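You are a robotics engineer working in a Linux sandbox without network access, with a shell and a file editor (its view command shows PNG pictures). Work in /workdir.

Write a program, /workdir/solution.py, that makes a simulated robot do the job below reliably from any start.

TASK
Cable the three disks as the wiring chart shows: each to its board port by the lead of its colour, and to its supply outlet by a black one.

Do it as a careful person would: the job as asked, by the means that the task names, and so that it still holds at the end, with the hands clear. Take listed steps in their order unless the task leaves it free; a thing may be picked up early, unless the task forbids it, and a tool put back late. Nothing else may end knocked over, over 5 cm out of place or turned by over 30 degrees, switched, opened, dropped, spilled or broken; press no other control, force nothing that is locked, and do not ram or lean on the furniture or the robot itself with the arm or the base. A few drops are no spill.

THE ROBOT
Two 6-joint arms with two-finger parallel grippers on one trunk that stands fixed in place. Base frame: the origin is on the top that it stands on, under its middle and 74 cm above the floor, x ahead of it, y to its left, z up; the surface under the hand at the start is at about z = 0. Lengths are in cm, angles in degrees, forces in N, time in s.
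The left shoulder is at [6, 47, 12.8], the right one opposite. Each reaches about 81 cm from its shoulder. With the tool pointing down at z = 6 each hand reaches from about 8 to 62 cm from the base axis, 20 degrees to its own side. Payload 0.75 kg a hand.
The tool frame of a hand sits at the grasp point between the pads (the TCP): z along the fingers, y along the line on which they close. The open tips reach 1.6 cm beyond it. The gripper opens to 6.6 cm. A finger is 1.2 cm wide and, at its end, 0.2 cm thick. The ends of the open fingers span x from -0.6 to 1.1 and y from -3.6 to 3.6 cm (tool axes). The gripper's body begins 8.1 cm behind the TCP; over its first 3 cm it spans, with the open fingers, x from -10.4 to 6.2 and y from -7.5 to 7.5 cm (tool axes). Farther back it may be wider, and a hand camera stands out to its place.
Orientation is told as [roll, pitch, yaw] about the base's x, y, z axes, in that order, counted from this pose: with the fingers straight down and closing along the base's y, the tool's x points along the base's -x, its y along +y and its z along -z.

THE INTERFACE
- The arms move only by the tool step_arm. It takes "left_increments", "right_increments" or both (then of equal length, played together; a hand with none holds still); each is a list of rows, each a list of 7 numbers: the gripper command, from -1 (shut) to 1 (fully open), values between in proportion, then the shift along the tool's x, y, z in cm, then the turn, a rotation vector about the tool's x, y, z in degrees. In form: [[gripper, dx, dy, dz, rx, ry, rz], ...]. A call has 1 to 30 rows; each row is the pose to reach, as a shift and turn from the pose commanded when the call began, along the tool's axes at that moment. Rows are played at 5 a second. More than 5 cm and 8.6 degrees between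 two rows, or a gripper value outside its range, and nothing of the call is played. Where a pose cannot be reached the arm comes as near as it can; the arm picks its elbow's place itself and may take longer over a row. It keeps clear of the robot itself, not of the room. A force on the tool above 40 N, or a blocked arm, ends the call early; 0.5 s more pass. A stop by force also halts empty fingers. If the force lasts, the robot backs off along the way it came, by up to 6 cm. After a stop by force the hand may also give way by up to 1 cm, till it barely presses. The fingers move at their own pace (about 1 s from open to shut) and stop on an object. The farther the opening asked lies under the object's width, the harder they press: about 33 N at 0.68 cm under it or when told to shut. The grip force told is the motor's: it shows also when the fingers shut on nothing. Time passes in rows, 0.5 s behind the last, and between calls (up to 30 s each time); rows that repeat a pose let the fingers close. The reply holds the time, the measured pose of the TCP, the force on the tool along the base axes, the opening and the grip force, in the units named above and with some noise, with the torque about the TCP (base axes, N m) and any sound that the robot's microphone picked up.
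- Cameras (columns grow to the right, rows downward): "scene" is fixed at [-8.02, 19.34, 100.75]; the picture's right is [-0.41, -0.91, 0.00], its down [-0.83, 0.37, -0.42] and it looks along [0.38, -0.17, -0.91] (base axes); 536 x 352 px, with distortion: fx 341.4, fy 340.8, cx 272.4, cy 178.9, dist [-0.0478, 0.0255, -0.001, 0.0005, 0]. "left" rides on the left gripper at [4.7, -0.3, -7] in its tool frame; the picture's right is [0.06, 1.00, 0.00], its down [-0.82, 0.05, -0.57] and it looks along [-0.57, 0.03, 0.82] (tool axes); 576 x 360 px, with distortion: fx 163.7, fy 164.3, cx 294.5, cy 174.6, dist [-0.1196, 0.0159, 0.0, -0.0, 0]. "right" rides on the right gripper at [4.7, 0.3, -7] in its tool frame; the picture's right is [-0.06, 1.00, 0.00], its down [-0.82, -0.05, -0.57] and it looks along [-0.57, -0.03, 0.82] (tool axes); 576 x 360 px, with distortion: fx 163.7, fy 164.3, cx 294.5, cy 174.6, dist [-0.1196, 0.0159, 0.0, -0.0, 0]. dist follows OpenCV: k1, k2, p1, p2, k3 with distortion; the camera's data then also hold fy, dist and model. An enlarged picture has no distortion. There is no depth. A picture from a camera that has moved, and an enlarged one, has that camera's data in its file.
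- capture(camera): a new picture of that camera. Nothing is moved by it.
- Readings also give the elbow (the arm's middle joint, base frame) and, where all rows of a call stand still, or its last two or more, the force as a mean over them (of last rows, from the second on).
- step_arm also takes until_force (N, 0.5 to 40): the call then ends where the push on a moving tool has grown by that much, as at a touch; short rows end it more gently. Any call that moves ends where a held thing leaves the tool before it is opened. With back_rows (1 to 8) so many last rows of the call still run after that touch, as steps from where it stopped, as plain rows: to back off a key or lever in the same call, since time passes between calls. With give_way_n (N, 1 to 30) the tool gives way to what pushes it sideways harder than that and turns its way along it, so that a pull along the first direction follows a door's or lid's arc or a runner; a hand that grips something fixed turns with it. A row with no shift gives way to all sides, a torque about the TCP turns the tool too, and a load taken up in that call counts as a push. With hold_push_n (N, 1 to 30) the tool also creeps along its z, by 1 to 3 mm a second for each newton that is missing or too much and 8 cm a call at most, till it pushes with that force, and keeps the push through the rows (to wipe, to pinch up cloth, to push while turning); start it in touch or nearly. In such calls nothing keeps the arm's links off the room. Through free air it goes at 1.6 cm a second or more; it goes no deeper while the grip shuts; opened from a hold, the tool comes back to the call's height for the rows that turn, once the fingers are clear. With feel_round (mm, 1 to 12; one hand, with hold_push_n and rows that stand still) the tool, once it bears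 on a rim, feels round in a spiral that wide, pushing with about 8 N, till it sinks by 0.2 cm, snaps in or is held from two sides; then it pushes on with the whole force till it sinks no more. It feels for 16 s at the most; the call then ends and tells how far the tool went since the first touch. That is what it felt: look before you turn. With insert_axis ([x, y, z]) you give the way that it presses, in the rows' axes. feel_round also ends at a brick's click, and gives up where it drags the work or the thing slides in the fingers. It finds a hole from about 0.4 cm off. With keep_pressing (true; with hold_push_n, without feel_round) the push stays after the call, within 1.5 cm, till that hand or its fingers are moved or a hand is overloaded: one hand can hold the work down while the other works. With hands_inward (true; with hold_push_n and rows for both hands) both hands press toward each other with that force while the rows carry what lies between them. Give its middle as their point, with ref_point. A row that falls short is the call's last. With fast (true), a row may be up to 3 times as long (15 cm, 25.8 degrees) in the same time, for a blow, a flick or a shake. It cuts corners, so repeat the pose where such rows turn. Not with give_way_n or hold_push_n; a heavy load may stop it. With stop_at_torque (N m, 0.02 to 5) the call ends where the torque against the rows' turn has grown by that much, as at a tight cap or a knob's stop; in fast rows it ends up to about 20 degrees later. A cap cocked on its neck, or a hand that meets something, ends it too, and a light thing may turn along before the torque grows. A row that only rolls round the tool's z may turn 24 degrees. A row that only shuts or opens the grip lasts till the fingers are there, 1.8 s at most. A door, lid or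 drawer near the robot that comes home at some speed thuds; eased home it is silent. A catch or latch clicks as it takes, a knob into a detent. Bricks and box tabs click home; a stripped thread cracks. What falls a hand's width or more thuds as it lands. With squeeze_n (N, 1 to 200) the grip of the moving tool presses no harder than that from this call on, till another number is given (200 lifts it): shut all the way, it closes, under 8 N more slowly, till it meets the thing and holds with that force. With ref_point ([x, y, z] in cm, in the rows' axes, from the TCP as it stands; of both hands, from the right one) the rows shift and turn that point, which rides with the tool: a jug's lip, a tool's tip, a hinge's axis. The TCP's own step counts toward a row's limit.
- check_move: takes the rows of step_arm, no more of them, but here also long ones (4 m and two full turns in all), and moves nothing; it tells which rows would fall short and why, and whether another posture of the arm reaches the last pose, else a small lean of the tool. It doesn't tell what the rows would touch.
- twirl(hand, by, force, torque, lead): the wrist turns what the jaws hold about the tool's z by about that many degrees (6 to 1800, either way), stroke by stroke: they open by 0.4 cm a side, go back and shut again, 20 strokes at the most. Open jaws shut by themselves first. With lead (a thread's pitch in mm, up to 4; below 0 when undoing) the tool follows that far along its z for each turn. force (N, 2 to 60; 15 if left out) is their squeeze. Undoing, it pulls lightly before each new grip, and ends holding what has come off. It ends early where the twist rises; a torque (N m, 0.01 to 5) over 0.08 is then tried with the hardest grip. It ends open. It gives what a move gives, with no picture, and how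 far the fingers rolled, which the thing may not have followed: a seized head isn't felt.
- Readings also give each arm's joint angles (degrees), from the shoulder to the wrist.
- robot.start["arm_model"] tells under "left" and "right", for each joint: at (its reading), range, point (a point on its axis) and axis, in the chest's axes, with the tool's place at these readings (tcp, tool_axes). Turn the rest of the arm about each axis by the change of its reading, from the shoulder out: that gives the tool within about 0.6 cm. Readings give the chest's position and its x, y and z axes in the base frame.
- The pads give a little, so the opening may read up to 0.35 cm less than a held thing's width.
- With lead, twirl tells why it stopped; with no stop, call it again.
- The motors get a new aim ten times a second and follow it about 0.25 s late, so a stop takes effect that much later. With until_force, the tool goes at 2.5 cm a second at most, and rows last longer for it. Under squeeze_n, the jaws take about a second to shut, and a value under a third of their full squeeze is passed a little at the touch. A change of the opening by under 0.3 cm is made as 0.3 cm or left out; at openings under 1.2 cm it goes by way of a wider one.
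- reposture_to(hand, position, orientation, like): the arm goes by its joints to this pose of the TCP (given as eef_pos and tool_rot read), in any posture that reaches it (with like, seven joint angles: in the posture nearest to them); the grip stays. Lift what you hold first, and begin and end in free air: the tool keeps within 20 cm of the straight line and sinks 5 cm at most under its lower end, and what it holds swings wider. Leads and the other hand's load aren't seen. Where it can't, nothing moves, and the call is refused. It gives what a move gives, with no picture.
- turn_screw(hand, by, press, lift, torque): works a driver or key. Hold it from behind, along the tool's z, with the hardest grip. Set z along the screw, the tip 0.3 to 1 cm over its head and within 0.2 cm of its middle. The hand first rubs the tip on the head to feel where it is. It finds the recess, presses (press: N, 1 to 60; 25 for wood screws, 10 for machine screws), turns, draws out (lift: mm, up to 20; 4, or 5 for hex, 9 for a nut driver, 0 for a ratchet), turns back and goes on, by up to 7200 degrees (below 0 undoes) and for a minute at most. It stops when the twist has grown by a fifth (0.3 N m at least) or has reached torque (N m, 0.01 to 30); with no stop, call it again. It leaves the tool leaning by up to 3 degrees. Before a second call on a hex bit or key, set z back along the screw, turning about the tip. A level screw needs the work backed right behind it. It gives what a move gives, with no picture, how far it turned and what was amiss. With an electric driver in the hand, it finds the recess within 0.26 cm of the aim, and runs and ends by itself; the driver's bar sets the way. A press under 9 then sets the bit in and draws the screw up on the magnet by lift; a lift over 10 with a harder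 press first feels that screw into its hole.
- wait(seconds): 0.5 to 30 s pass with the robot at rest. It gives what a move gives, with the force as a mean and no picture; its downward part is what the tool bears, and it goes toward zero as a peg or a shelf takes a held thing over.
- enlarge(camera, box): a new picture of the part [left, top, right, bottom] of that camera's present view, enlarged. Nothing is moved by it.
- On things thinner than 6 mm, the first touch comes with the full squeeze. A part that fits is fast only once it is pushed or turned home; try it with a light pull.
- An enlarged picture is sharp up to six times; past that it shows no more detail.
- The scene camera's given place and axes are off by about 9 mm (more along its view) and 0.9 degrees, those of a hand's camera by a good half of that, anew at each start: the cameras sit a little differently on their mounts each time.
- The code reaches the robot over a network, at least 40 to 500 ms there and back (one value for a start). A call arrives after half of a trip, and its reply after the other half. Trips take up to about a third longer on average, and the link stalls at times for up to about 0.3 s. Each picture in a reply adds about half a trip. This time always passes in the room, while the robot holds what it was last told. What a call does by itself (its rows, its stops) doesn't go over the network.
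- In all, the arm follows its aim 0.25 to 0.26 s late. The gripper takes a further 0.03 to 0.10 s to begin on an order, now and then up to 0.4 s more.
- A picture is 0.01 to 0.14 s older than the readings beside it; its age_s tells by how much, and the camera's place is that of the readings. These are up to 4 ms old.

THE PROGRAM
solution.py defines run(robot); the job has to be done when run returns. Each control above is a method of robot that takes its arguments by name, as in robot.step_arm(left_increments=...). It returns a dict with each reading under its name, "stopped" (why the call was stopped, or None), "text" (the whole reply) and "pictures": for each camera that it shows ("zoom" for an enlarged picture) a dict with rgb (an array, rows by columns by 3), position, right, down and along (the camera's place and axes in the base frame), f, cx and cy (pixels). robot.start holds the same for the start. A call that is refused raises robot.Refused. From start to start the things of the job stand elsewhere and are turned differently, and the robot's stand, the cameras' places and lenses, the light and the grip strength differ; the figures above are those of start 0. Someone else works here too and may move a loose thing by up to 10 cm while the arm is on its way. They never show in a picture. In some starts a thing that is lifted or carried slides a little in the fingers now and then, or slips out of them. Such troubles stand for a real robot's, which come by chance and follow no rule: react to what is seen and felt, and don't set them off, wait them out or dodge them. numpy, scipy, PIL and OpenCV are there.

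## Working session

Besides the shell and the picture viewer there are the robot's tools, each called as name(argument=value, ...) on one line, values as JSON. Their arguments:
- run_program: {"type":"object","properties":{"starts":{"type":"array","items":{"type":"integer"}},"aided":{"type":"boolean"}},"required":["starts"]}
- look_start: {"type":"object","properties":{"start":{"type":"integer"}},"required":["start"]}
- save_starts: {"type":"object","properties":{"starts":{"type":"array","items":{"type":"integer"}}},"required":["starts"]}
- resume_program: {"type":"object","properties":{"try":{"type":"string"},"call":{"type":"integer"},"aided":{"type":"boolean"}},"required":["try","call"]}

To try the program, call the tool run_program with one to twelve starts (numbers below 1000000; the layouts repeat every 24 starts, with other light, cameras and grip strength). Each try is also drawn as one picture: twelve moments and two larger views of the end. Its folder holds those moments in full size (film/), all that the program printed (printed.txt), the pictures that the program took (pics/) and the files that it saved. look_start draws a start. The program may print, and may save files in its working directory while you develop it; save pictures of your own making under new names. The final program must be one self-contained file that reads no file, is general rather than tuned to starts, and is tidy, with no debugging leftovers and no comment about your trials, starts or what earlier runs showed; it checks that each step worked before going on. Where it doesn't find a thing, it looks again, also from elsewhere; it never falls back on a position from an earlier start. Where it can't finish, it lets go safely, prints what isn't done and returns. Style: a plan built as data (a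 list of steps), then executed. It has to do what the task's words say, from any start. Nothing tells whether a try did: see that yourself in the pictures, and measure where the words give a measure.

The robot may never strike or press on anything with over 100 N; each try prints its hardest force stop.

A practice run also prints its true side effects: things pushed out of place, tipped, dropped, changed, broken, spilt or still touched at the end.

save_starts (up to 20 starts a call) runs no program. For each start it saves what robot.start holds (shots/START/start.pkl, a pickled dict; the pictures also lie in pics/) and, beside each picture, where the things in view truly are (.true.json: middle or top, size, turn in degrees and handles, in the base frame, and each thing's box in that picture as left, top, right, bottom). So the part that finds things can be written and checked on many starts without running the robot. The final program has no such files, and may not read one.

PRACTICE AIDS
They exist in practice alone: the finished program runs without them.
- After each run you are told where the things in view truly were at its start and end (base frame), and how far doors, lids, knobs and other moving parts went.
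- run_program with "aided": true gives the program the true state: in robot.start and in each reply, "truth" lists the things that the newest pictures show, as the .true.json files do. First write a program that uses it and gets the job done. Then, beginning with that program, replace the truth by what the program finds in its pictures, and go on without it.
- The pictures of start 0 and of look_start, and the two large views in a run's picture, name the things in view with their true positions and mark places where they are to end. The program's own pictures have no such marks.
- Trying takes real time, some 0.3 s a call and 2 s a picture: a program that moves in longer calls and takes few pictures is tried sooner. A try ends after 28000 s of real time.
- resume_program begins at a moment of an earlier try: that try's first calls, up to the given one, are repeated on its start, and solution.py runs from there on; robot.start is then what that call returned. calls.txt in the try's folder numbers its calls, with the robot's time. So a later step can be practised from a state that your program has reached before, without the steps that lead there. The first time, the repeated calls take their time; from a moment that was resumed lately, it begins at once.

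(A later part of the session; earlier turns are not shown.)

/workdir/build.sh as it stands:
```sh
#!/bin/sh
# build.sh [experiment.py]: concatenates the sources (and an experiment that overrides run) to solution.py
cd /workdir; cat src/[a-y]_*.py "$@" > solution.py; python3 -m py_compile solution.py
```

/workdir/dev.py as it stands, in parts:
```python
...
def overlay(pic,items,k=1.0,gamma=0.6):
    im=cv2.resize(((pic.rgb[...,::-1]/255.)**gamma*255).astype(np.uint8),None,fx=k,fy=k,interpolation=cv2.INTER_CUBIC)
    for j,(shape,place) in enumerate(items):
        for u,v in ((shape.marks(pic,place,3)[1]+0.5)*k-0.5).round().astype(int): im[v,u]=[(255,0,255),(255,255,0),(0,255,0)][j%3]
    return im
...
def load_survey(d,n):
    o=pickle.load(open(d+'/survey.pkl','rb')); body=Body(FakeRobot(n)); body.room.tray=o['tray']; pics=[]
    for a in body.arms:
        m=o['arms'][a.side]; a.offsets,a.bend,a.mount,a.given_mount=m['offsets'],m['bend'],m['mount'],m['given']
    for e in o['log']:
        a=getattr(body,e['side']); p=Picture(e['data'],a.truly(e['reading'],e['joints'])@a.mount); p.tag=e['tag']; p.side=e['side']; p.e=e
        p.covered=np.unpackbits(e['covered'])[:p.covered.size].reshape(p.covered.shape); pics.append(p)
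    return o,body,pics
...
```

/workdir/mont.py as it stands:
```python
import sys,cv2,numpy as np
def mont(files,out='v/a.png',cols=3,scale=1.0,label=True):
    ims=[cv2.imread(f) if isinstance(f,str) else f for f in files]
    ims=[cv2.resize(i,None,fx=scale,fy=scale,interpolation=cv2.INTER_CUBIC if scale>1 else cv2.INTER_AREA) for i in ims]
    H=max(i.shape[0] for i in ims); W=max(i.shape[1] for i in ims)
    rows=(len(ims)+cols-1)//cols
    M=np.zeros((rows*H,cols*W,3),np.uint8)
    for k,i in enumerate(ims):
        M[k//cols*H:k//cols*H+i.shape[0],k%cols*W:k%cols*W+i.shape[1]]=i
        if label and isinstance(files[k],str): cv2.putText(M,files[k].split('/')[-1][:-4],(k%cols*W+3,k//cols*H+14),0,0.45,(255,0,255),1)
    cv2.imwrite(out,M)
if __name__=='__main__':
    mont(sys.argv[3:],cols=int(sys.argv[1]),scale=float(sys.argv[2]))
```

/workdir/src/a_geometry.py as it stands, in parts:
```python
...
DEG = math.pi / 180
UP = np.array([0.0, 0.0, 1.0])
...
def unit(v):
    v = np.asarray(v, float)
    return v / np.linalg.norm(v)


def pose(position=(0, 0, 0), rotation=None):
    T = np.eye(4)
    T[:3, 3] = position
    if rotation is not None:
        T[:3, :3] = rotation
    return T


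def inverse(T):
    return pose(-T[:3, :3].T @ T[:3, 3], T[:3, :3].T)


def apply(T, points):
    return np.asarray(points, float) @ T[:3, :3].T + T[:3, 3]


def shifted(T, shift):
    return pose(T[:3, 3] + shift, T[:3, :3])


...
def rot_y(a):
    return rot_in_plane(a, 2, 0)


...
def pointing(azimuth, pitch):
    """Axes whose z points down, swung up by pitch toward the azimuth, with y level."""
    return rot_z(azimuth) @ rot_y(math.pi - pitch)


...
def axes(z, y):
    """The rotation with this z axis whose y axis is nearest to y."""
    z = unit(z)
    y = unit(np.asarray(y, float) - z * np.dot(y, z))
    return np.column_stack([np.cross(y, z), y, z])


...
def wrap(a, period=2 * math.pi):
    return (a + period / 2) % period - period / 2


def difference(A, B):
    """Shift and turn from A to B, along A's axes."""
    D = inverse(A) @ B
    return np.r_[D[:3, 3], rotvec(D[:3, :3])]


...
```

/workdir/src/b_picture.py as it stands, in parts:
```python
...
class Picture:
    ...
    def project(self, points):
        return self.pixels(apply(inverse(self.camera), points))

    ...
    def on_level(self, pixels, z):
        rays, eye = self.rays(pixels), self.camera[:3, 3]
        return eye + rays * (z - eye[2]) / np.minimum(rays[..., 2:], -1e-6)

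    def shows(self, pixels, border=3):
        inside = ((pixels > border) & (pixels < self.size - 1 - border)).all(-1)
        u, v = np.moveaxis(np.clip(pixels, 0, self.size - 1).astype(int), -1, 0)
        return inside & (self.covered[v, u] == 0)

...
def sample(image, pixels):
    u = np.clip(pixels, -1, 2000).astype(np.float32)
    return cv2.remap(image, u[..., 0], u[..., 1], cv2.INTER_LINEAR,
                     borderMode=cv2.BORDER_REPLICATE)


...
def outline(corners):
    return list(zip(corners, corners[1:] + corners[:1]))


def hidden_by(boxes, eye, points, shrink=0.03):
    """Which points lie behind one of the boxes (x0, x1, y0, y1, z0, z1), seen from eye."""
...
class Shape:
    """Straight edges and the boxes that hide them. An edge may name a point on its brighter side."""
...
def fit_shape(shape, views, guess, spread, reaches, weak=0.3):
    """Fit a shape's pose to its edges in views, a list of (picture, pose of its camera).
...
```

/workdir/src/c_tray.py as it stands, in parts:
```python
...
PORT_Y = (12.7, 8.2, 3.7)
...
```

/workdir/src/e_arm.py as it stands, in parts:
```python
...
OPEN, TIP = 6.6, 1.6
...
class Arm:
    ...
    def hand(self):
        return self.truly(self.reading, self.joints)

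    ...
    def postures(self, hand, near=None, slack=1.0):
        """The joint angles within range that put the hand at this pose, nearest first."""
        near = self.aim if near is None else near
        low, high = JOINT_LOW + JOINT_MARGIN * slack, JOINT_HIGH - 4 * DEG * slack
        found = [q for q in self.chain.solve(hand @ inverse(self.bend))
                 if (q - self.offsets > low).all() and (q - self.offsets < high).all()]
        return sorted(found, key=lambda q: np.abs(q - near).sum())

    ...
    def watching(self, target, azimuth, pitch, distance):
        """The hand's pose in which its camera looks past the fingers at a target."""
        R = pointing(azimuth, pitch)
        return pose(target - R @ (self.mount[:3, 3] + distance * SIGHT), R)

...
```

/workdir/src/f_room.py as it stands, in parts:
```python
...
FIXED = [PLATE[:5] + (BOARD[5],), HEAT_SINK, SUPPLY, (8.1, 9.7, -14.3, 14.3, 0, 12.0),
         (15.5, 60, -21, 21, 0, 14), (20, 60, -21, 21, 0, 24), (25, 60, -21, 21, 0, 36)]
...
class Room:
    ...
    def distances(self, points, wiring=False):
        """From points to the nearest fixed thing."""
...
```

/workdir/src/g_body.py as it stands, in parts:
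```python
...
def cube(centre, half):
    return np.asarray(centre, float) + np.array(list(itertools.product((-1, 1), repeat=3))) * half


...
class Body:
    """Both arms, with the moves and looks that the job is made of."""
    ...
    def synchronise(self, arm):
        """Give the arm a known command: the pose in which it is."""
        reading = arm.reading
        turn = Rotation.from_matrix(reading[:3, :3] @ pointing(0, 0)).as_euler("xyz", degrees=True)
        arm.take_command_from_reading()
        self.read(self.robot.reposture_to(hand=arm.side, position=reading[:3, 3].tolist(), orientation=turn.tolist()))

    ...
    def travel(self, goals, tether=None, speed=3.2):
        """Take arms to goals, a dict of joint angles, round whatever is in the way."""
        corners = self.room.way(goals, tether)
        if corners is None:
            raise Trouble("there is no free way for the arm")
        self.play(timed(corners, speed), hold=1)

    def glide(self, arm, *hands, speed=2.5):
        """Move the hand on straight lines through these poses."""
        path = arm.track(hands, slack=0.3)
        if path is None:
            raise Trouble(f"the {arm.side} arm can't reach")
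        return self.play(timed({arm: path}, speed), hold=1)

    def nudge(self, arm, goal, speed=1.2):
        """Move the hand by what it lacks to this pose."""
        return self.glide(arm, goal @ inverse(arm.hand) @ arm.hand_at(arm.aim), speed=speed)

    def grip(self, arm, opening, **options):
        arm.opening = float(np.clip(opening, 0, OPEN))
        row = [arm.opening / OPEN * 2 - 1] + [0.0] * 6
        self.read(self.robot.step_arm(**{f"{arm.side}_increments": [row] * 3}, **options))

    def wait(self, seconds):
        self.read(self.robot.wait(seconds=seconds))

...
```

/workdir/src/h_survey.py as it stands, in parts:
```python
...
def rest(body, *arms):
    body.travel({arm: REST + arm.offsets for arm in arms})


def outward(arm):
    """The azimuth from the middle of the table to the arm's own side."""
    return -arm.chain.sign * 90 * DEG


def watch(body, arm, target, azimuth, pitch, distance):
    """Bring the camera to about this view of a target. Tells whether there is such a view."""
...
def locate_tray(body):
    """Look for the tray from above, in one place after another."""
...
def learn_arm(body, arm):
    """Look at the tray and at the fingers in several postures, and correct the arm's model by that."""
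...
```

View /workdir/v/a.png

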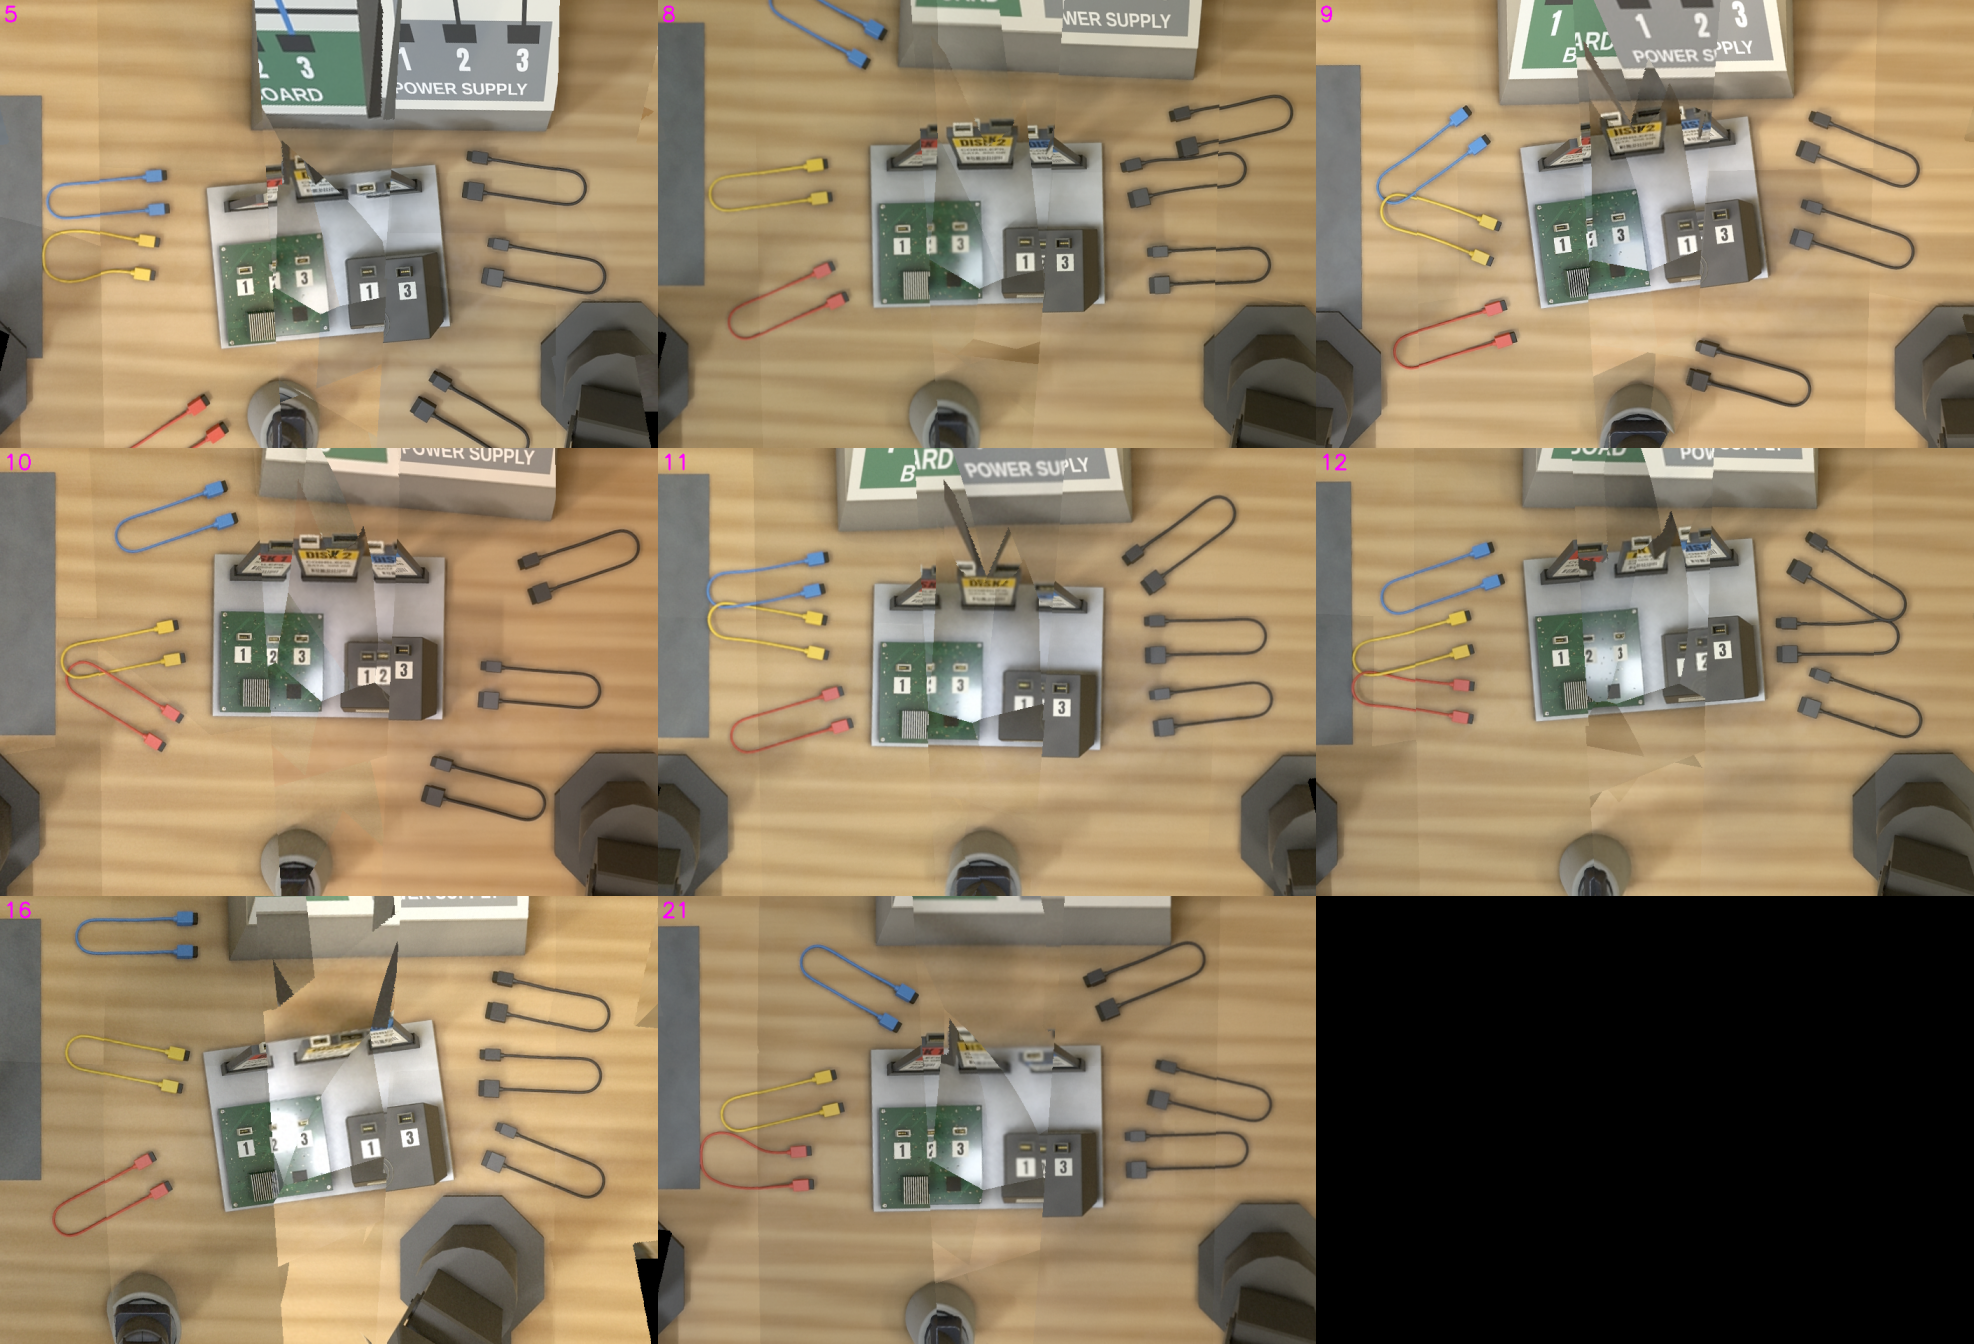

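```bash
cd /workdir && ls src
python3 - <<'EOF'
from dev import *
for n in (0,5,8,9,10,11,12,14,16,21):
    o,body,pics=load_survey(f'runs/01{6+(n>0)}_start{n}',n)
    th={(t['name'],tuple(t['centre'])) for k in o if k.startswith('truth') and o[k] for t in o[k] if 'plug' in t['name']}
    for side in ('left','right'):
        C={}
        def add(k,p,P):
            px=p.project(np.array(P,float)[None])
            if p.shows(px,6)[0]: C.setdefault(k,[]).append(sample(cv2.blur(p.rgb.astype(np.float32),(3,3)),px[None])[0,0])
        for p in pics:
            if p.side!=side: continue
            if p.tag=='leads':
                for name,c in th: add(name[:3],p,np.add(c,(0,0.2*np.sign(c[1]-o['tray'][1,3]),c[2]))); add('tab',p,(c[0]+2.4,c[1],0))
            if p.tag=='tray':
                for y in PORT_Y: add('whi',p,apply(o['tray'],(-3.25,y+0.85,1.79)))
        s=''
        for k in sorted(C):
            v=np.array(C[k])+4; m=np.median(v,0); s+=f' {k} L{m.mean():.0f} ({np.log(m[0]/m[1]):.2f},{np.log(m[1]/m[2]):.2f})'
        print(n,side[0],s)
EOF
```

```text
a_geometry.py
b_picture.py
c_tray.py
e_arm.py
f_room.py
g_body.py
h_survey.py
0 l  blu L112 (-0.59,-0.47) red L104 (0.91,0.17) tab L108 (0.24,0.43) whi L197 (-0.02,0.06) yel L137 (0.18,1.03)
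0 r  bla L64 (0.03,0.04) tab L116 (0.23,0.40) whi L201 (0.00,0.10)
5 l  blu L128 (-0.42,-0.39) red L123 (1.08,0.26) tab L142 (0.24,0.41) whi L221 (0.04,0.12) yel L174 (0.23,0.97)
5 r  bla L72 (-0.01,-0.02) tab L90 (0.24,0.35) whi L246 (-0.03,0.01)
8 l  blu L103 (-0.63,-0.47) red L105 (0.87,0.15) tab L112 (0.18,0.43) whi L181 (0.00,0.12) yel L132 (0.18,1.21)
8 r  bla L66 (-0.01,0.04) tab L101 (0.23,0.39) whi L198 (-0.01,0.10)
9 l  blu L139 (-0.59,-0.46) red L133 (0.86,0.13) tab L155 (0.20,0.37) whi L232 (-0.01,0.08) yel L173 (0.16,0.91)
9 r  bla L75 (0.03,0.02) tab L128 (0.25,0.39) whi L238 (0.01,0.06)
10 l  blu L119 (-0.57,-0.45) red L128 (0.86,0.13) tab L131 (0.27,0.43) whi L214 (0.03,0.12) yel L160 (0.23,1.16)
10 r  bla L69 (0.10,0.04) tab L102 (0.34,0.40) whi L202 (0.11,0.13)
11 l  blu L135 (-0.59,-0.44) red L132 (0.77,0.07) tab L152 (0.20,0.36) whi L222 (-0.01,0.09) yel L173 (0.17,1.08)
11 r  bla L74 (-0.01,-0.02) tab L121 (0.20,0.37) whi L218 (0.00,0.07)
12 l  blu L110 (-0.38,-0.39) red L88 (0.63,0.22) tab L107 (0.24,0.40) whi L193 (-0.01,0.06) yel L114 (0.20,0.89)
12 r  bla L72 (-0.01,0.02) tab L109 (0.23,0.41) whi L213 (-0.01,0.09)
14 l  blu L127 (-0.53,-0.41) red L119 (0.97,0.24) tab L122 (0.24,0.47) whi L214 (0.00,0.09) yel L155 (0.19,1.04)
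14 r  bla L63 (0.00,0.16) tab L91 (0.20,0.38) whi L207 (-0.00,0.11)
16 l  blu L87 (-0.51,-0.43) red L104 (0.73,0.20) tab L101 (0.22,0.40) whi L180 (-0.02,0.05) yel L115 (0.18,1.05)
16 r  bla L96 (0.05,0.07) tab L101 (0.22,0.32) whi L256 (-0.00,0.01)
21 l  blu L93 (-0.59,-0.48) red L107 (0.81,0.08) tab L115 (0.21,0.39) whi L199 (-0.01,0.08) yel L135 (0.19,1.13)
21 r  bla L60 (0.01,0.01) tab L108 (0.24,0.38) whi L202 (0.01,0.06)
```

```bash
cd /workdir && cat > src/d_plug.py <<'EOF'
# ---------------------------------------------------------------- plugs

NOSE, LENGTH = 0.8, 3.0
# Colours as the logarithms of red over green and of green over blue.
HUES = {"table": (0.23, 0.40), "black": (0.02, 0.05), "red": (0.85, 0.17),
        "yellow": (0.19, 1.05), "blue": (-0.55, -0.44)}


def frustum(z0, x0, y0, z1, x1, y1):
    return np.array([(i * x, j * y, z) for z, x, y in ((z0, x0, y0), (z1, x1, y1)) for i in (-1, 1) for j in (-1, 1)])


class Plug:
    """A kind of plug. Its frame lies at the tip of the nose, z pointing on, y along the width."""

    def __init__(self, name, thickness, width, nose=(0.27, 0.07), taper=(0.05, 0.05), radius=0.08, length=LENGTH, front=NOSE):
        self.name, self.thickness, self.width, self.radius = name, thickness, width, radius
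        x, y = thickness / 2 - radius, width / 2 - radius
        self.body = frustum(radius - length, x, y, -front - radius, x, y)
        nx, ny = nose[0], width / 2 - nose[1]
        self.nose = frustum(-front, nx, ny, 0, nx - taper[0], ny - taper[1])
        self.tail = frustum(-length - 1.0, 0.2, 0.2, -length, 0.3, 0.3)
        self.boxes = [(-x - radius, x + radius, -y - radius, y + radius, -length, -front),
                      (taper[0] - nx, nx - taper[0], taper[1] - ny, ny - taper[1], -front - 0.1, 0),
                      (-0.35, 0.35, -0.4, 0.4, -length - 1.5, 0.1 - length)]

    def marks(self, picture, place, spacing=5):
        """As Shape.marks, for the outlines of the body and the nose."""
        shape, eye = Shape(), inverse(place)[:3, 3]
        shape.boxes = self.boxes
        for corners, radius in ((self.body, self.radius), (self.nose, 0.0)):
            hull = cv2.convexHull(picture.pixels(apply(place, corners)).astype(np.float32), returnPoints=False)
            for a, b in outline(list(corners[hull[:, 0]])):
                normal = unit(np.cross(a - eye, b - eye))
                normal *= radius * np.sign(normal @ (a - corners.mean(0)))
                if radius or max(a[2], b[2]) > -0.1:
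                    shape.add([(a + normal, b + normal)])
        return shape.marks(picture, place, spacing)

    def drawn(self, R, step, half):
        """Body with tail, nose, and a ring round both, seen along z with the plug turned by R."""
        layers = []
        for parts in ((self.body, self.tail), (self.nose,)):
            layer = np.zeros((2 * half + 1,) * 2, np.uint8)
            for corners in parts:
                pixels = ((corners + (0, 0, LENGTH / 2)) @ R.T)[:, :2] / step + half
                cv2.fillConvexPoly(layer, cv2.convexHull((pixels * 16).round().astype(np.int32)), 1, shift=4)
            layers.append(layer)
        both = layers[0] | layers[1]
        ring = cv2.dilate(both, disc(0.5 / step)) - cv2.dilate(both, disc(0.1 / step))
        return [layer.astype(np.float32) / max(layer.sum(), 1) for layer in (layers[0], both - layers[0], ring)]


DATA, WIDE, THICK = Plug("data", 0.8, 1.6), Plug("wide", 0.8, 2.5), Plug("thick", 1.1, 1.6, (0.42, 0.1))
MIDDLE = pose((0, 0, -LENGTH / 2))


def disc(radius):
    return cv2.getStructuringElement(cv2.MORPH_ELLIPSE, (2 * round(radius) + 1,) * 2)


def kinds_of(colour):
    return (WIDE, THICK) if colour == "black" else (DATA,)


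def colour_masks(picture):
    """For each colour of a lead, and for the table, which pixels have it."""
    light = np.log(picture.soft ** 2 + 4)
    hue = light[..., :2] - light[..., 1:]
    wood = np.linalg.norm(hue - HUES["table"], axis=2) < 0.16
    level = 110.0
    if wood.mean() > 0.05:
        hue -= np.clip(np.median(hue[wood], axis=0) - HUES["table"], -0.1, 0.1)
        level = np.median(picture.rgb[wood])
    label = np.argmin([np.linalg.norm(hue - value, axis=2) for value in HUES.values()], axis=0)
    masks = {name: label == k for k, name in enumerate(HUES)}
    dark = picture.rgb.max(2) < 0.4 * level
    masks["black"] = (masks["black"] & (picture.rgb.min(2) < 1.15 * level)) | (masks["table"] & dark)
    return {name: mask.astype(np.float32) for name, mask in masks.items()}


def match_plug(picture, masks, colour, centre, choices, reach):
    """The best of choices, pairs of a kind and a rotation, for a plug with its middle near centre.

    Returns a score of up to 1, the kind and the pose."""
    step, half = 0.08, 36
    plane = pose(centre, axes(centre - picture.camera[:3, 3], picture.camera[:3, 1]))
    size = (2 * (half + round(reach / step)) + 1,) * 2
    (own, shown), (dark, _) = (picture.flat(masks[name], plane, size, step) for name in (colour, "black"))
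    own, dark = (np.where(shown, layer, 0.3).astype(np.float32) for layer in (own, dark))
    best = (-1.0, None, None)
    for kind, R in choices:
        body, nose, ring = kind.drawn(plane[:3, :3].T @ R, step, half)
        score = (cv2.matchTemplate(own, 0.7 * body - ring, cv2.TM_CCORR)
                 + cv2.matchTemplate(dark, 0.3 * nose, cv2.TM_CCORR))
        _, value, _, cell = cv2.minMaxLoc(score)
        if value > best[0]:
            middle = apply(plane, (*(np.array(cell) - (len(score) - 1) / 2) * step, 0))
            best = (value, kind, pose(middle, R) @ inverse(MIDDLE))
    return best


def fit_plug(kind, pictures, guess, spread, error=0.25):
    """Fit a plug that is within about error of guess to its outline in pictures."""
    last = pictures[-1]
    reach = np.clip(error * last.f / np.linalg.norm(guess[:3, 3] - last.camera[:3, 3]), 3, 24)
    reaches = np.geomspace(reach, max(2.0, reach / 6), 6).round().astype(int)
    return fit_shape(kind, [(picture, picture.camera) for picture in pictures], guess, np.array(spread), reaches)


def lying(azimuth):
    """The axes of a plug that lies flat with its nose toward azimuth."""
    return pointing(azimuth + math.pi, -90 * DEG)


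LYING_SPREAD = (0.15, 0.5, 0.5, 10 * DEG, 2 * DEG, 2 * DEG)


def plugs_on_table(picture, colours, centre, size, free):
    """The plugs in a window on the table, as (score, colour, kind, pose), the best first.

    free tells which points may hold one."""
    step, masks, eye = 0.1, colour_masks(picture), picture.camera[:3, 3]
    plane, cells, found = pose((*centre[:2], 0.5)), (np.array(size) / step).astype(int), []
    for colour in colours:
        flat, shown = picture.flat(masks[colour], plane, cells, step)
        depth = ndimage.distance_transform_edt(cv2.morphologyEx(
            ((flat > 0.5) & shown).astype(np.uint8), cv2.MORPH_CLOSE, disc(1))) * step
        depth = cv2.GaussianBlur(depth, (0, 0), 2.0)
        peaks = (depth > 0.4) & (depth < 1.6) & (depth >= cv2.dilate(depth, disc(14)))
        for row, column in np.argwhere(peaks):
            point = apply(plane, (*((column, row) - (cells - 1) / 2) * step, 0))
            if not free(point):
                continue
            choices = [(kind, lying(azimuth * DEG)) for kind in kinds_of(colour) for azimuth in range(0, 360, 10)]
            score, kind, place = match_plug(picture, masks, colour, point, choices, 0.9)
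            if score > 0.5:
                ray = apply(place, MIDDLE[:3, 3]) - eye
                place = shifted(place, ray * ((kind.thickness / 2 - eye[2]) / ray[2] - 1))
                place, share = fit_plug(kind, [picture], place, LYING_SPREAD)
                found.append((score * share, colour, kind, place))
    return sorted(found, key=lambda plug: -plug[0])


EOF
cat > t2.py <<'EOF'
from dev import *
ims=[]
for n in (0,5,8,9,10,11,12,14,16,21):
    o,body,pics=load_survey(f'runs/01{6+(n>0)}_start{n}',n); room=body.room
    th={(t['name'][:3],tuple(t['centre']),tuple(t['size'][:2]),t['yaw']) for k in o if k.startswith('truth') and o[k] for t in o[k] if 'plug' in t['name']}
    t0=time.time(); s=''; hit=set(); errs=[]
    for p in pics:
        if p.tag!='leads': continue
        def free(P): 
            T=inverse(o['tray']); return room.distances(P+(0,0,1.5))>1.0 and not hidden_by(FIXED[:4],apply(T,p.camera[:3,3]),apply(T,P[None]))[0]
        F=plugs_on_table(p,['red','yellow','blue','black'],p.on_level(p.size/2,0),(56,40),free)
        for sc,col,kind,T in F:
            c=apply(T,(0,0,-1.5)); m=min(th,key=lambda t:np.linalg.norm(c-t[1])); d=np.linalg.norm(c-m[1])
            if d<1.2 and m[0]==col[:3] and m[2]==(kind.thickness,kind.width):
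                hit.add(m); errs.append((sc,*(c-m[1]),wrap(math.atan2(-T[1,2],-T[0,2])-m[3]*DEG)/DEG))
            else: s+=f' [{col} {kind.name} {sc:.2f} {c[:2].round(0)} d{d:.1f}]'
        if n in (8,16): ims.append(overlay(p,[(k,inverse(p.camera)@T) for _,_,k,T in F]))
    E=np.array(errs); print(n,len(hit),len(th),'min',np.sort(E[:,0])[:3],'med',np.median(E,0),'mad',np.median(np.abs(E-np.median(E,0)),0),f'{time.time()-t0:.1f}s',s)
mont(ims,cols=4,scale=0.8)
EOF
python3 t2.py
```

```text
Traceback (most recent call last):
  File "/workdir/t2.py", line 11, in <module>
    F=plugs_on_table(p,['red','yellow','blue','black'],p.on_level(p.size/2,0),(56,40),free)
  File "<string>", line 568, in plugs_on_table
  File "<string>", line 526, in match_plug
cv2.error: OpenCV(4.12.0) /io/opencv/modules/imgproc/src/templmatch.cpp:1168: error: (-215:Assertion failed) (depth == CV_8U || depth == CV_32F) && type == _templ.type() && _img.dims() <= 2 in function 'matchTemplate'
```

```bash
cd /workdir && sed -i 's|return \[layer.astype(np.float32) / max(layer.sum(), 1) for layer in (layers\[0\], both - layers\[0\], ring)\]|return [np.float32(layer / max(layer.sum(), 1)) for layer in (layers[0], both - layers[0], ring)]|' src/d_plug.py && python3 t2.py
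```

```text
0 10 10 min [0.51 0.64 0.74] med [ 0.8  -0.18  0.01 -0.    0.1 ] mad [0.01 0.07 0.11 0.   0.56] 10.6s  [black wide 0.21 [  3. -38.] d23.4] [black thick 0.11 [ -9. -25.] d22.9] [black wide 0.07 [ 14. -42.] d19.6] [black wide 0.00 [-15. -23.] d28.1] [black wide 0.86 [ 41. -26.] d7.1] [black thick 0.74 [ 46. -26.] d11.6] [black thick 0.26 [ 59. -29.] d24.7] [black thick 0.07 [ 60. -34.] d26.1] [black thick 0.10 [-10. -34.] d27.8] [black wide 0.02 [-10. -27.] d24.7] [black thick 0.39 [ 40. -27.] d6.4] [black wide 0.27 [ 60. -31.] d25.8] [black thick 0.10 [ 45. -28.] d11.1] [black wide 0.11 [-10.  15.] d23.0]
5 10 10 min [0.58 0.58 0.64] med [ 0.78  0.3   0.13 -0.   -0.24] mad [0.05 0.17 0.04 0.   0.97] 9.1s  [black thick 0.86 [  6. -22.] d5.3] [black wide 0.14 [  3. -38.] d18.2] [black thick 0.80 [ 37. -28.] d5.4] [black wide 0.31 [ 55. -33.] d23.8] [black wide 0.16 [ 43. -36.] d13.9] [black wide 0.12 [ 43. -28.] d10.9] [black wide 0.08 [ 43. -31.] d11.4] [black thick 0.45 [ 21. -30.] d0.9] [black thick 0.26 [ 32. -28.] d0.7] [black thick 0.20 [ 47. -32.] d15.3] [black wide 0.17 [ 55. -30.] d23.3] [black thick 0.14 [ 37. -29.] d5.5] [black wide 0.13 [ 43. -30.] d11.3]
8 8 10 min [0.35 0.48 0.52] med [ 0.74  0.38 -0.1  -0.   -0.14] mad [0.13 0.15 0.08 0.   0.97] 9.6s  [black thick 0.07 [ -9. -15.] d31.6] [black thick 0.66 [ 44. -33.] d10.4] [black wide 0.52 [ 39. -35.] d8.6] [black thick 0.29 [ 56. -33.] d21.0] [black wide 0.00 [-11. -30.] d29.9] [black wide 0.00 [-11. -30.] d29.9] [black thick 0.83 [ 43. -34.] d10.2] [black wide 0.61 [ 39. -35.] d8.6] [black wide 0.24 [ 56. -30.] d20.5] [black wide 0.06 [14. 42.] d26.0] [black wide 0.04 [-9. 33.] d31.3]
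9 12 12 min [0.3  0.37 0.62] med [ 0.81 -0.37  0.29 -0.   -0.45] mad [0.03 0.22 0.07 0.   1.61] 7.8s  [black wide 0.00 [-16. -18.] d23.4] [black thick 0.33 [ -9. -42.] d36.6] [black thick 0.00 [-15. -26.] d26.7] [black thick 0.31 [-10.  42.] d32.0]
10 8 10 min [0.54 0.59 0.62] med [ 0.8   0.3  -0.15 -0.   -0.46] mad [0.05 0.03 0.05 0.   5.44] 10.6s  [black wide 0.00 [-15. -21.] d24.7] [black wide 0.67 [ 39. -35.] d12.9] [black thick 0.57 [ 44. -33.] d16.2] [black thick 0.29 [ 58. -30.] d29.1] [black thick 0.11 [ 58. -35.] d29.9] [black thick 0.16 [ -9. -30.] d21.8] [black thick 0.05 [ -9. -31.] d22.3] [black wide 0.05 [-10. -25.] d20.5] [black thick 0.00 [-14. -30.] d25.9] [black wide 0.77 [ 39. -35.] d12.8] [black thick 0.71 [ 44. -33.] d16.2] [black wide 0.23 [ 58. -31.] d29.7] [black wide 0.18 [ 65. -31.] d36.3] [black thick 0.26 [16. 44.] d23.4] [black wide 0.03 [-9. 15.] d27.3]
11 11 11 min [0.37 0.44 0.45] med [ 0.76 -0.03  0.06 -0.    0.75] mad [0.07 0.04 0.1  0.   2.13] 9.8s  [black thick 0.11 [ -9. -19.] d29.9] [black thick 0.03 [-9. -8.] d34.6] [black wide 0.11 [ -9. -20.] d30.2] [black thick 0.11 [ -9. -27.] d29.2] [black thick 0.00 [-13. -25.] d33.3] [black thick 0.39 [ 21. -26.] d0.7] [black thick 0.02 [-9.  8.] d31.7] [black wide 0.15 [-10.  38.] d35.2] [black wide 0.04 [-10.  22.] d30.0]
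12 11 11 min [0.46 0.53 0.57] med [ 0.75 -0.73  0.32 -0.    0.52] mad [0.06 0.19 0.06 0.   1.45] 10.8s  [black wide 0.29 [-10. -43.] d35.2] [black wide 0.15 [-10. -16.] d36.0] [black wide 0.11 [-10. -34.] d32.7] [black thick 0.03 [-18. -38.] d41.6] [black thick 0.03 [-18. -38.] d41.6] [black wide 0.00 [-14. -30.] d37.2] [black thick 0.00 [-10. -29.] d33.0] [black thick 0.71 [ 47. -31.] d4.6] [black wide 0.29 [ 60. -28.] d17.6] [black wide 0.15 [ 68. -27.] d25.2] [black thick 0.00 [-10. -36.] d33.4] [black thick 0.00 [-10. -36.] d34.0] [black wide 0.00 [-11. -30.] d34.0] [black wide 0.00 [-11. -30.] d34.1] [black thick 0.80 [ 47. -31.] d4.7] [black thick 0.26 [ 53. -30.] d10.6] [black wide 0.02 [-10.  14.] d33.0]
14 11 11 min [0.18 0.33 0.37] med [ 0.76  0.4  -0.05 -0.   -0.26] mad [0.04 0.21 0.04 0.   1.  ] 8.7s  [black wide 0.17 [-14. -14.] d25.2] [black thick 0.65 [ 46. -23.] d5.5] [black thick 0.39 [ 45. -23.] d5.3] [black thick 0.33 [-7. 42.] d28.5] [black thick 0.11 [-14.  26.] d21.4]
16 8 10 min [0.6  0.65 0.67] med [ 0.79  0.91 -0.09 -0.    0.5 ] mad [0.05 0.07 0.07 0.   0.4 ] 10.4s  [black thick 0.21 [ -8. -52.] d29.5] [black thick 0.19 [ -7. -50.] d28.0] [black wide 0.15 [-11. -37.] d34.7] [black thick 0.13 [-13. -43.] d35.4] [black thick 0.07 [-12. -40.] d34.4] [black wide 0.81 [ 43. -51.] d7.2] [black thick 0.79 [ 48. -51.] d12.0] [black thick 0.24 [ 59. -47.] d23.1] [black wide 0.24 [ 60. -52.] d24.0] [black thick 0.22 [ 59. -47.] d23.1] [black thick 0.16 [ -9. -52.] d30.2] [black wide 0.84 [ 43. -51.] d7.2] [black thick 0.82 [ 48. -52.] d12.0]
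21 8 10 min [0.22 0.38 0.4 ] med [ 0.76 -0.42  0.23 -0.    0.6 ] mad [0.1  0.1  0.05 0.   1.1 ] 10.1s  [black wide 0.13 [ 14. -42.] d16.0] [black wide 0.02 [-10. -15.] d33.7] [black wide 0.23 [ 62. -29.] d26.2] [black wide 0.21 [ 68. -29.] d32.7] [black wide 0.00 [-11. -30.] d32.4] [black thick 0.30 [ 21. -28.] d0.4] [black wide 0.13 [ 55. -30.] d19.0] [black wide 0.16 [-10.  32.] d31.9] [black thick 0.13 [14. 42.] d23.0] [black wide 0.10 [-10.  14.] d29.9]
```

```bash
cd /workdir && cat > xlib.py <<'EOF'
import pickle,time,os
np.set_printoptions(precision=2,suppress=True,linewidth=200)
LOG=[]; TAG=['']
U6=np.array([1,1,1,DEG,DEG,DEG])
def spy_on(body):
    look=body.look
    def spy(arm,*a,**k):
        p=look(arm,*a,**k); LOG.append(dict(side=arm.side,reading=arm.reading,joints=arm.joints,width=arm.width,camera=p.camera,hand=arm.hand,data=dict(rgb=p.rgb,f=p.f,cx=p.centre[0],cy=p.centre[1]),covered=np.packbits(p.covered),tag=TAG[0])); p.e=LOG[-1]; return p
    body.look=spy
def dump(body,name='log.pkl'):
    pickle.dump(dict(log=LOG,tray=body.room.tray,arms={a.side:dict(offsets=a.offsets,bend=a.bend,mount=a.mount,given=a.given_mount) for a in body.arms}),open(name,'wb'))
def truth(robot,key,cam='scene'):
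    for t in robot.capture(camera=cam).get('truth',[]):
        if key in t['name'] and 'plug' in t['name']: print('     T',t['name'][:3],t['centre'],t['size'],'yaw',t['yaw'],'tilt',t['tilt'])
def begin(robot):
    body=Body(robot)
    for arm in body.arms: body.synchronise(arm)
    rest(body,*body.arms); locate_tray(body)
    for arm in (body.right,body.left): learn_arm(body,arm)
    spy_on(body); return body
def gr(theta,x=0.0,back=1.15):
    R=rot_y(-theta*DEG); return pose(np.array([x,0,-NOSE-back])-R[:,2]*TIP,R)
def back(T,d): return T@pose((0,0,-d))
EOF
cat > x4.py <<'EOF'
def find(body,arm,colour,c,size=(30,24)):
    p=body.look(arm,cube(c,(size[0]/2,size[1]/2,0))); return [f for f in plugs_on_table(p,[colour],c,size,lambda P: True) if f[0]>0.45],p
def pick(body,arm,colour,kind,c):
    TAG[0]='find'; watch(body,arm,c,outward(arm),-12*DEG,36); F,p=find(body,arm,colour,c)
    F=[f for f in F if f[2] is kind]; place=min(F,key=lambda f:np.linalg.norm(f[3][:3,3]-c))[3]
    G=gr(50); TAG[0]='pick '+kind.name
    arm.opening=kind.width+2.0
    body.travel({arm:arm.postures(back(place@G,10))[0]}); pics=[]
    for d in (10,5,1.5):
        if d<10: body.nudge(arm,back(place@G,d))
        pics.append(body.look(arm,apply(place@MIDDLE,cube((0,0,0),(0.5,2,2))))); new,share=fit_plug(kind,pics[-2:],place,LYING_SPREAD,0.5 if d==10 else 0.2)
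        print('d',d,'hand err',difference(back(place@G,d),arm.hand)/U6,'plug moved',difference(place,new)/U6,round(share,2)); place=new; pics[-1].e['place']=place
    body.nudge(arm,place@G); print('at grasp',difference(place@G,arm.hand)/U6,arm.force)
    body.grip(arm,0); print('w',arm.width,difference(place@G,arm.hand)/U6)
    held=inverse(arm.hand)@place; TAG[0]='held '+kind.name
    def inhand():
        p=body.look(arm,apply(arm.hand@held@MIDDLE,cube((0,0,0),(0.5,1.6,1.9)))); new,share=fit_plug(kind,[p],arm.hand@held,(.3,.1,.3,2*DEG,5*DEG,1*DEG)); p.e['place']=new
        print('in hand',difference(arm.hand@held,new)/U6,round(share,2),arm.width)
    inhand()
    body.glide(arm,shifted(arm.hand,(0,0,10))); inhand()
    return held,inhand
def run(robot):
  body=begin(robot); tray=body.room.tray
  try:
    for X,colour,kind,other,c in ((body.left,'yellow',DATA,DATA,apply(tray,(-4,24,0))),(body.right,'black',THICK,WIDE,apply(tray,(0,-24,0)))):
        Y=body.other(X); rest(body,Y); s=-X.chain.sign
        held,inhand=pick(body,X,colour,kind,c)
        up=pose((*X.hand[:2,3],44),pointing(outward(X),-90*DEG)); H=apply(tray,(-17,s*3,0))
        body.glide(X,shifted(X.hand,(0,0,12)),up,pose((*H[:2],44),pointing(outward(X),-100*DEG))); inhand()
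        a=X.hand@held; print('a',apply(a,(0,0,-1.5)),X.joints/DEG); truth(robot,colour)
        b=apply(a,(0,0,-5.5))-UP*27.5; TAG[0]='hang '+other.name
        for pitch,d in ((30,24),(55,20),(55,14)):
            body.travel({Y:Y.postures(Y.watching(b,-outward(Y),pitch*DEG,d))[0]}); body.wait(2)
            for k in range(2): p=body.look(Y,cube(b,3.5)); p.e['guess']=b
            truth(robot,colour,Y.side)
        body.look(Y,box=[0,0,576,360])
        rest(body,Y)
        body.glide(X,pose((*apply(tray,(-6,s*26,0))[:2],44),pointing(outward(X),-90*DEG))); body.glide(X,pose(apply(tray,(-6,s*34,20)),pointing(outward(X),-40*DEG)),pose(apply(tray,(-6,s*24,4)),pointing(outward(X),-40*DEG)))
        body.grip(X,4); body.glide(X,shifted(X.hand,(0,0,12)))
  finally: dump(body)
EOF
./build.sh xlib.py x4.py
```

```text
(no output)
```

run_program(starts=[0], aided=true)

```text
start 0: the program ran to its end; ended at 237 s after 117 calls; force stops 0; side effects: none; picture: runs/018_start0/film.png
truly, at the start (base frame, cm): red data lead middle [11.9, 16.0, 0.2]; red data plug middle [11.5, 6.5, 0.4], turned 102.0 degrees; red data plug middle [16.2, 7.5, 0.4], turned 102.0 degrees; black power lead middle [15.4, -26.2, 0.3]; black power plug middle [12.4, -17.1, 0.4], turned -86.0 degrees; black power plug middle [17.2, -16.8, 0.6], turned -86.0 degrees; yellow data lead middle [33.0, 27.6, 0.2]; yellow data plug middle [27.8, 19.7, 0.4], turned 71.0 degrees; yellow data plug middle [32.3, 18.1, 0.4], turned 71.0 degrees; black power lead middle [35.9, -38.6, 0.3]; black power plug middle [30.0, -31.2, 0.4], turned -66.0 degrees; black power plug middle [34.3, -29.2, 0.6], turned -66.0 degrees; blue data lead middle [42.3, 29.7, 0.2]; blue data plug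 middle [38.9, 21.8, 0.4], turned 96.0 degrees; blue data plug middle [43.7, 21.0, 0.4], turned 71.0 degrees; black power lead middle [43.3, -35.7, 0.3]
truly, at the end (base frame, cm): red data lead middle [11.9, 16.0, 0.2]; red data plug middle [11.5, 6.5, 0.4], turned 102.0 degrees; red data plug middle [16.2, 7.5, 0.4], turned 102.0 degrees; black power lead middle [15.3, -26.2, 0.3]; black power plug middle [12.4, -17.1, 0.4], turned -87.0 degrees; black power plug middle [17.2, -16.8, 0.6], turned -89.0 degrees; yellow data lead middle [31.1, 28.2, 0.2]; yellow data plug middle [22.8, 24.2, 0.4], turned 48.0 degrees; yellow data plug middle [28.2, 17.9, 0.4], turned 68.0 degrees; black power lead middle [26.6, -38.7, 0.3]; black power plug middle [17.1, -33.6, 0.6], turned 106.0 degrees; black power plug middle [28.2, -28.0, 0.6], turned -92.0 degrees; blue data lead middle [42.3, 29.7, 0.2]; blue data plug middle [38.9, 21.8, 0.4], turned 96.0 degrees; blue data plug middle [43.7, 21.0, 0.4], turned 71.0 degrees; black power lead middle [43.3, -35.7, 0.3]
  0.09 -0.28 -0.09] [-0.9  3.7  6.4]
w 1.48 [ 0.03  0.08  0.05 -0.06  0.03  0.23]
in hand [-0.04  0.09 -0.   -0.08 -5.59  0.07] 0.81 1.48
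in hand [-0.17  0.09  0.06 -0.04 -4.65  0.05] 0.83 1.48
in hand [-0.04  0.09  0.07  0.01  0.36  0.09] 0.89 1.48
a [17.51 -3.84 44.33] [ 68.   -8.2 104.6 128.4  24.4  56.3]
     T yel [18.2, 1.2, 11.6] [0.8, 1.6, 3.0] yaw -85.0 tilt 3
     T yel [17.9, -3.9, 44.6] [0.8, 1.6, 3.0] yaw -90.0 tilt 150
     T yel [17.2, -0.3, 11.6] [0.8, 1.6, 3.0] yaw -83.0 tilt 4
     T yel [17.9, -3.9, 44.6] [0.8, 1.6, 3.0] yaw -90.0 tilt 150
     T yel [17.2, -0.3, 11.6] [0.8, 1.6, 3.0] yaw -83.0 tilt 4
     T yel [17.9, -3.9, 44.6] [0.8, 1.6, 3.0] yaw -90.0 tilt 150
     T yel [17.2, -0.3, 11.6] [0.8, 1.6, 3.0] yaw -83.0 tilt 4
     T yel [17.9, -3.9, 44.6] [0.8, 1.6, 3.0] yaw -90.0 tilt 150
d 10 hand err [-0.03  0.17 -0.22 -0.38 -0.59 -0.15] plug moved [-0.13 -0.1   0.07  1.07 -0.42 -0.06] 0.78
d 5 hand err [-0.12  0.04  0.03 -0.04  0.15  0.17] plug moved [-0.16 -0.01  0.1   0.   -0.47  0.13] 0.88
d 1.5 hand err [ 0.09 -0.05  0.03  0.18  0.23 -0.54] plug moved [ 0.04  0.02 -0.    0.25 -0.25 -0.16] 0.48
at grasp [-0.07  0.13  0.01 -0.25 -0.41 -0.07] [ 5.9 -2.3  7.8]
w 1.48 [-0.01  0.14  0.05 -0.24 -0.31 -0.06]
in hand [ 0.05  0.16 -0.04 -0.22 -0.09  0.12] 0.86 1.48
in hand [ 0.05  0.16 -0.03 -0.12 -0.16  0.1 ] 0.86 1.48
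in hand [ 0.05  0.15 -0.04  0.19  1.37  0.13] 0.94 1.48
a [17.1  -6.56 44.48] [ 58.1 -26.5 120.9 119.1  33.3  62.6]
     T bla [12.4, -17.1, 0.4] [0.8, 2.5, 3.0] yaw -86.0 tilt 90
     T bla [17.2, -16.8, 0.6] [1.1, 1.6, 3.0] yaw -86.0 tilt 90
     T bla [15.2, -11.1, 13.1] [0.8, 2.5, 3.0] yaw 76.0 tilt 12
     T bla [17.4, -6.5, 44.4] [1.1, 1.6, 3.0] yaw 90.0 tilt 151
     T bla [12.4, -17.1, 0.4] [0.8, 2.5, 3.0] yaw -86.0 tilt 90
     T bla [17.2, -16.8, 0.6] [1.1, 1.6, 3.0] yaw -86.0 tilt 90
     T bla [14.6, -10.3, 13.1] [0.8, 2.5, 3.0] yaw 74.0 tilt 14
     T bla [17.4, -6.5, 44.4] [1.1, 1.6, 3.0] yaw 90.0 tilt 151
     T bla [12.4, -17.1, 0.4] [0.8, 2.5, 3.0] yaw -86.0 tilt 90
     T bla [17.2, -16.8, 0.6] [1.1, 1.6, 3.0] yaw -86.0 tilt 90
     T bla [14.6, -10.3, 13.1] [0.8, 2.5, 3.0] yaw 74.0 tilt 14
     T bla [17.4, -6.5, 44.4] [1.1, 1.6, 3.0] yaw 90.0 tilt 151
     T bla [12.4, -17.1, 0.4] [0.8, 2.5, 3.0] yaw -86.0 tilt 90
     T bla [17.2, -16.8, 0.6] [1.1, 1.6, 3.0] yaw -86.0 tilt 90
     T bla [14.6, -10.3, 13.1] [0.8, 2.5, 3.0] yaw 74.0 tilt 14
     T bla [17.4, -6.5, 44.4] [1.1, 1.6, 3.0] yaw 90.0 tilt 151
```

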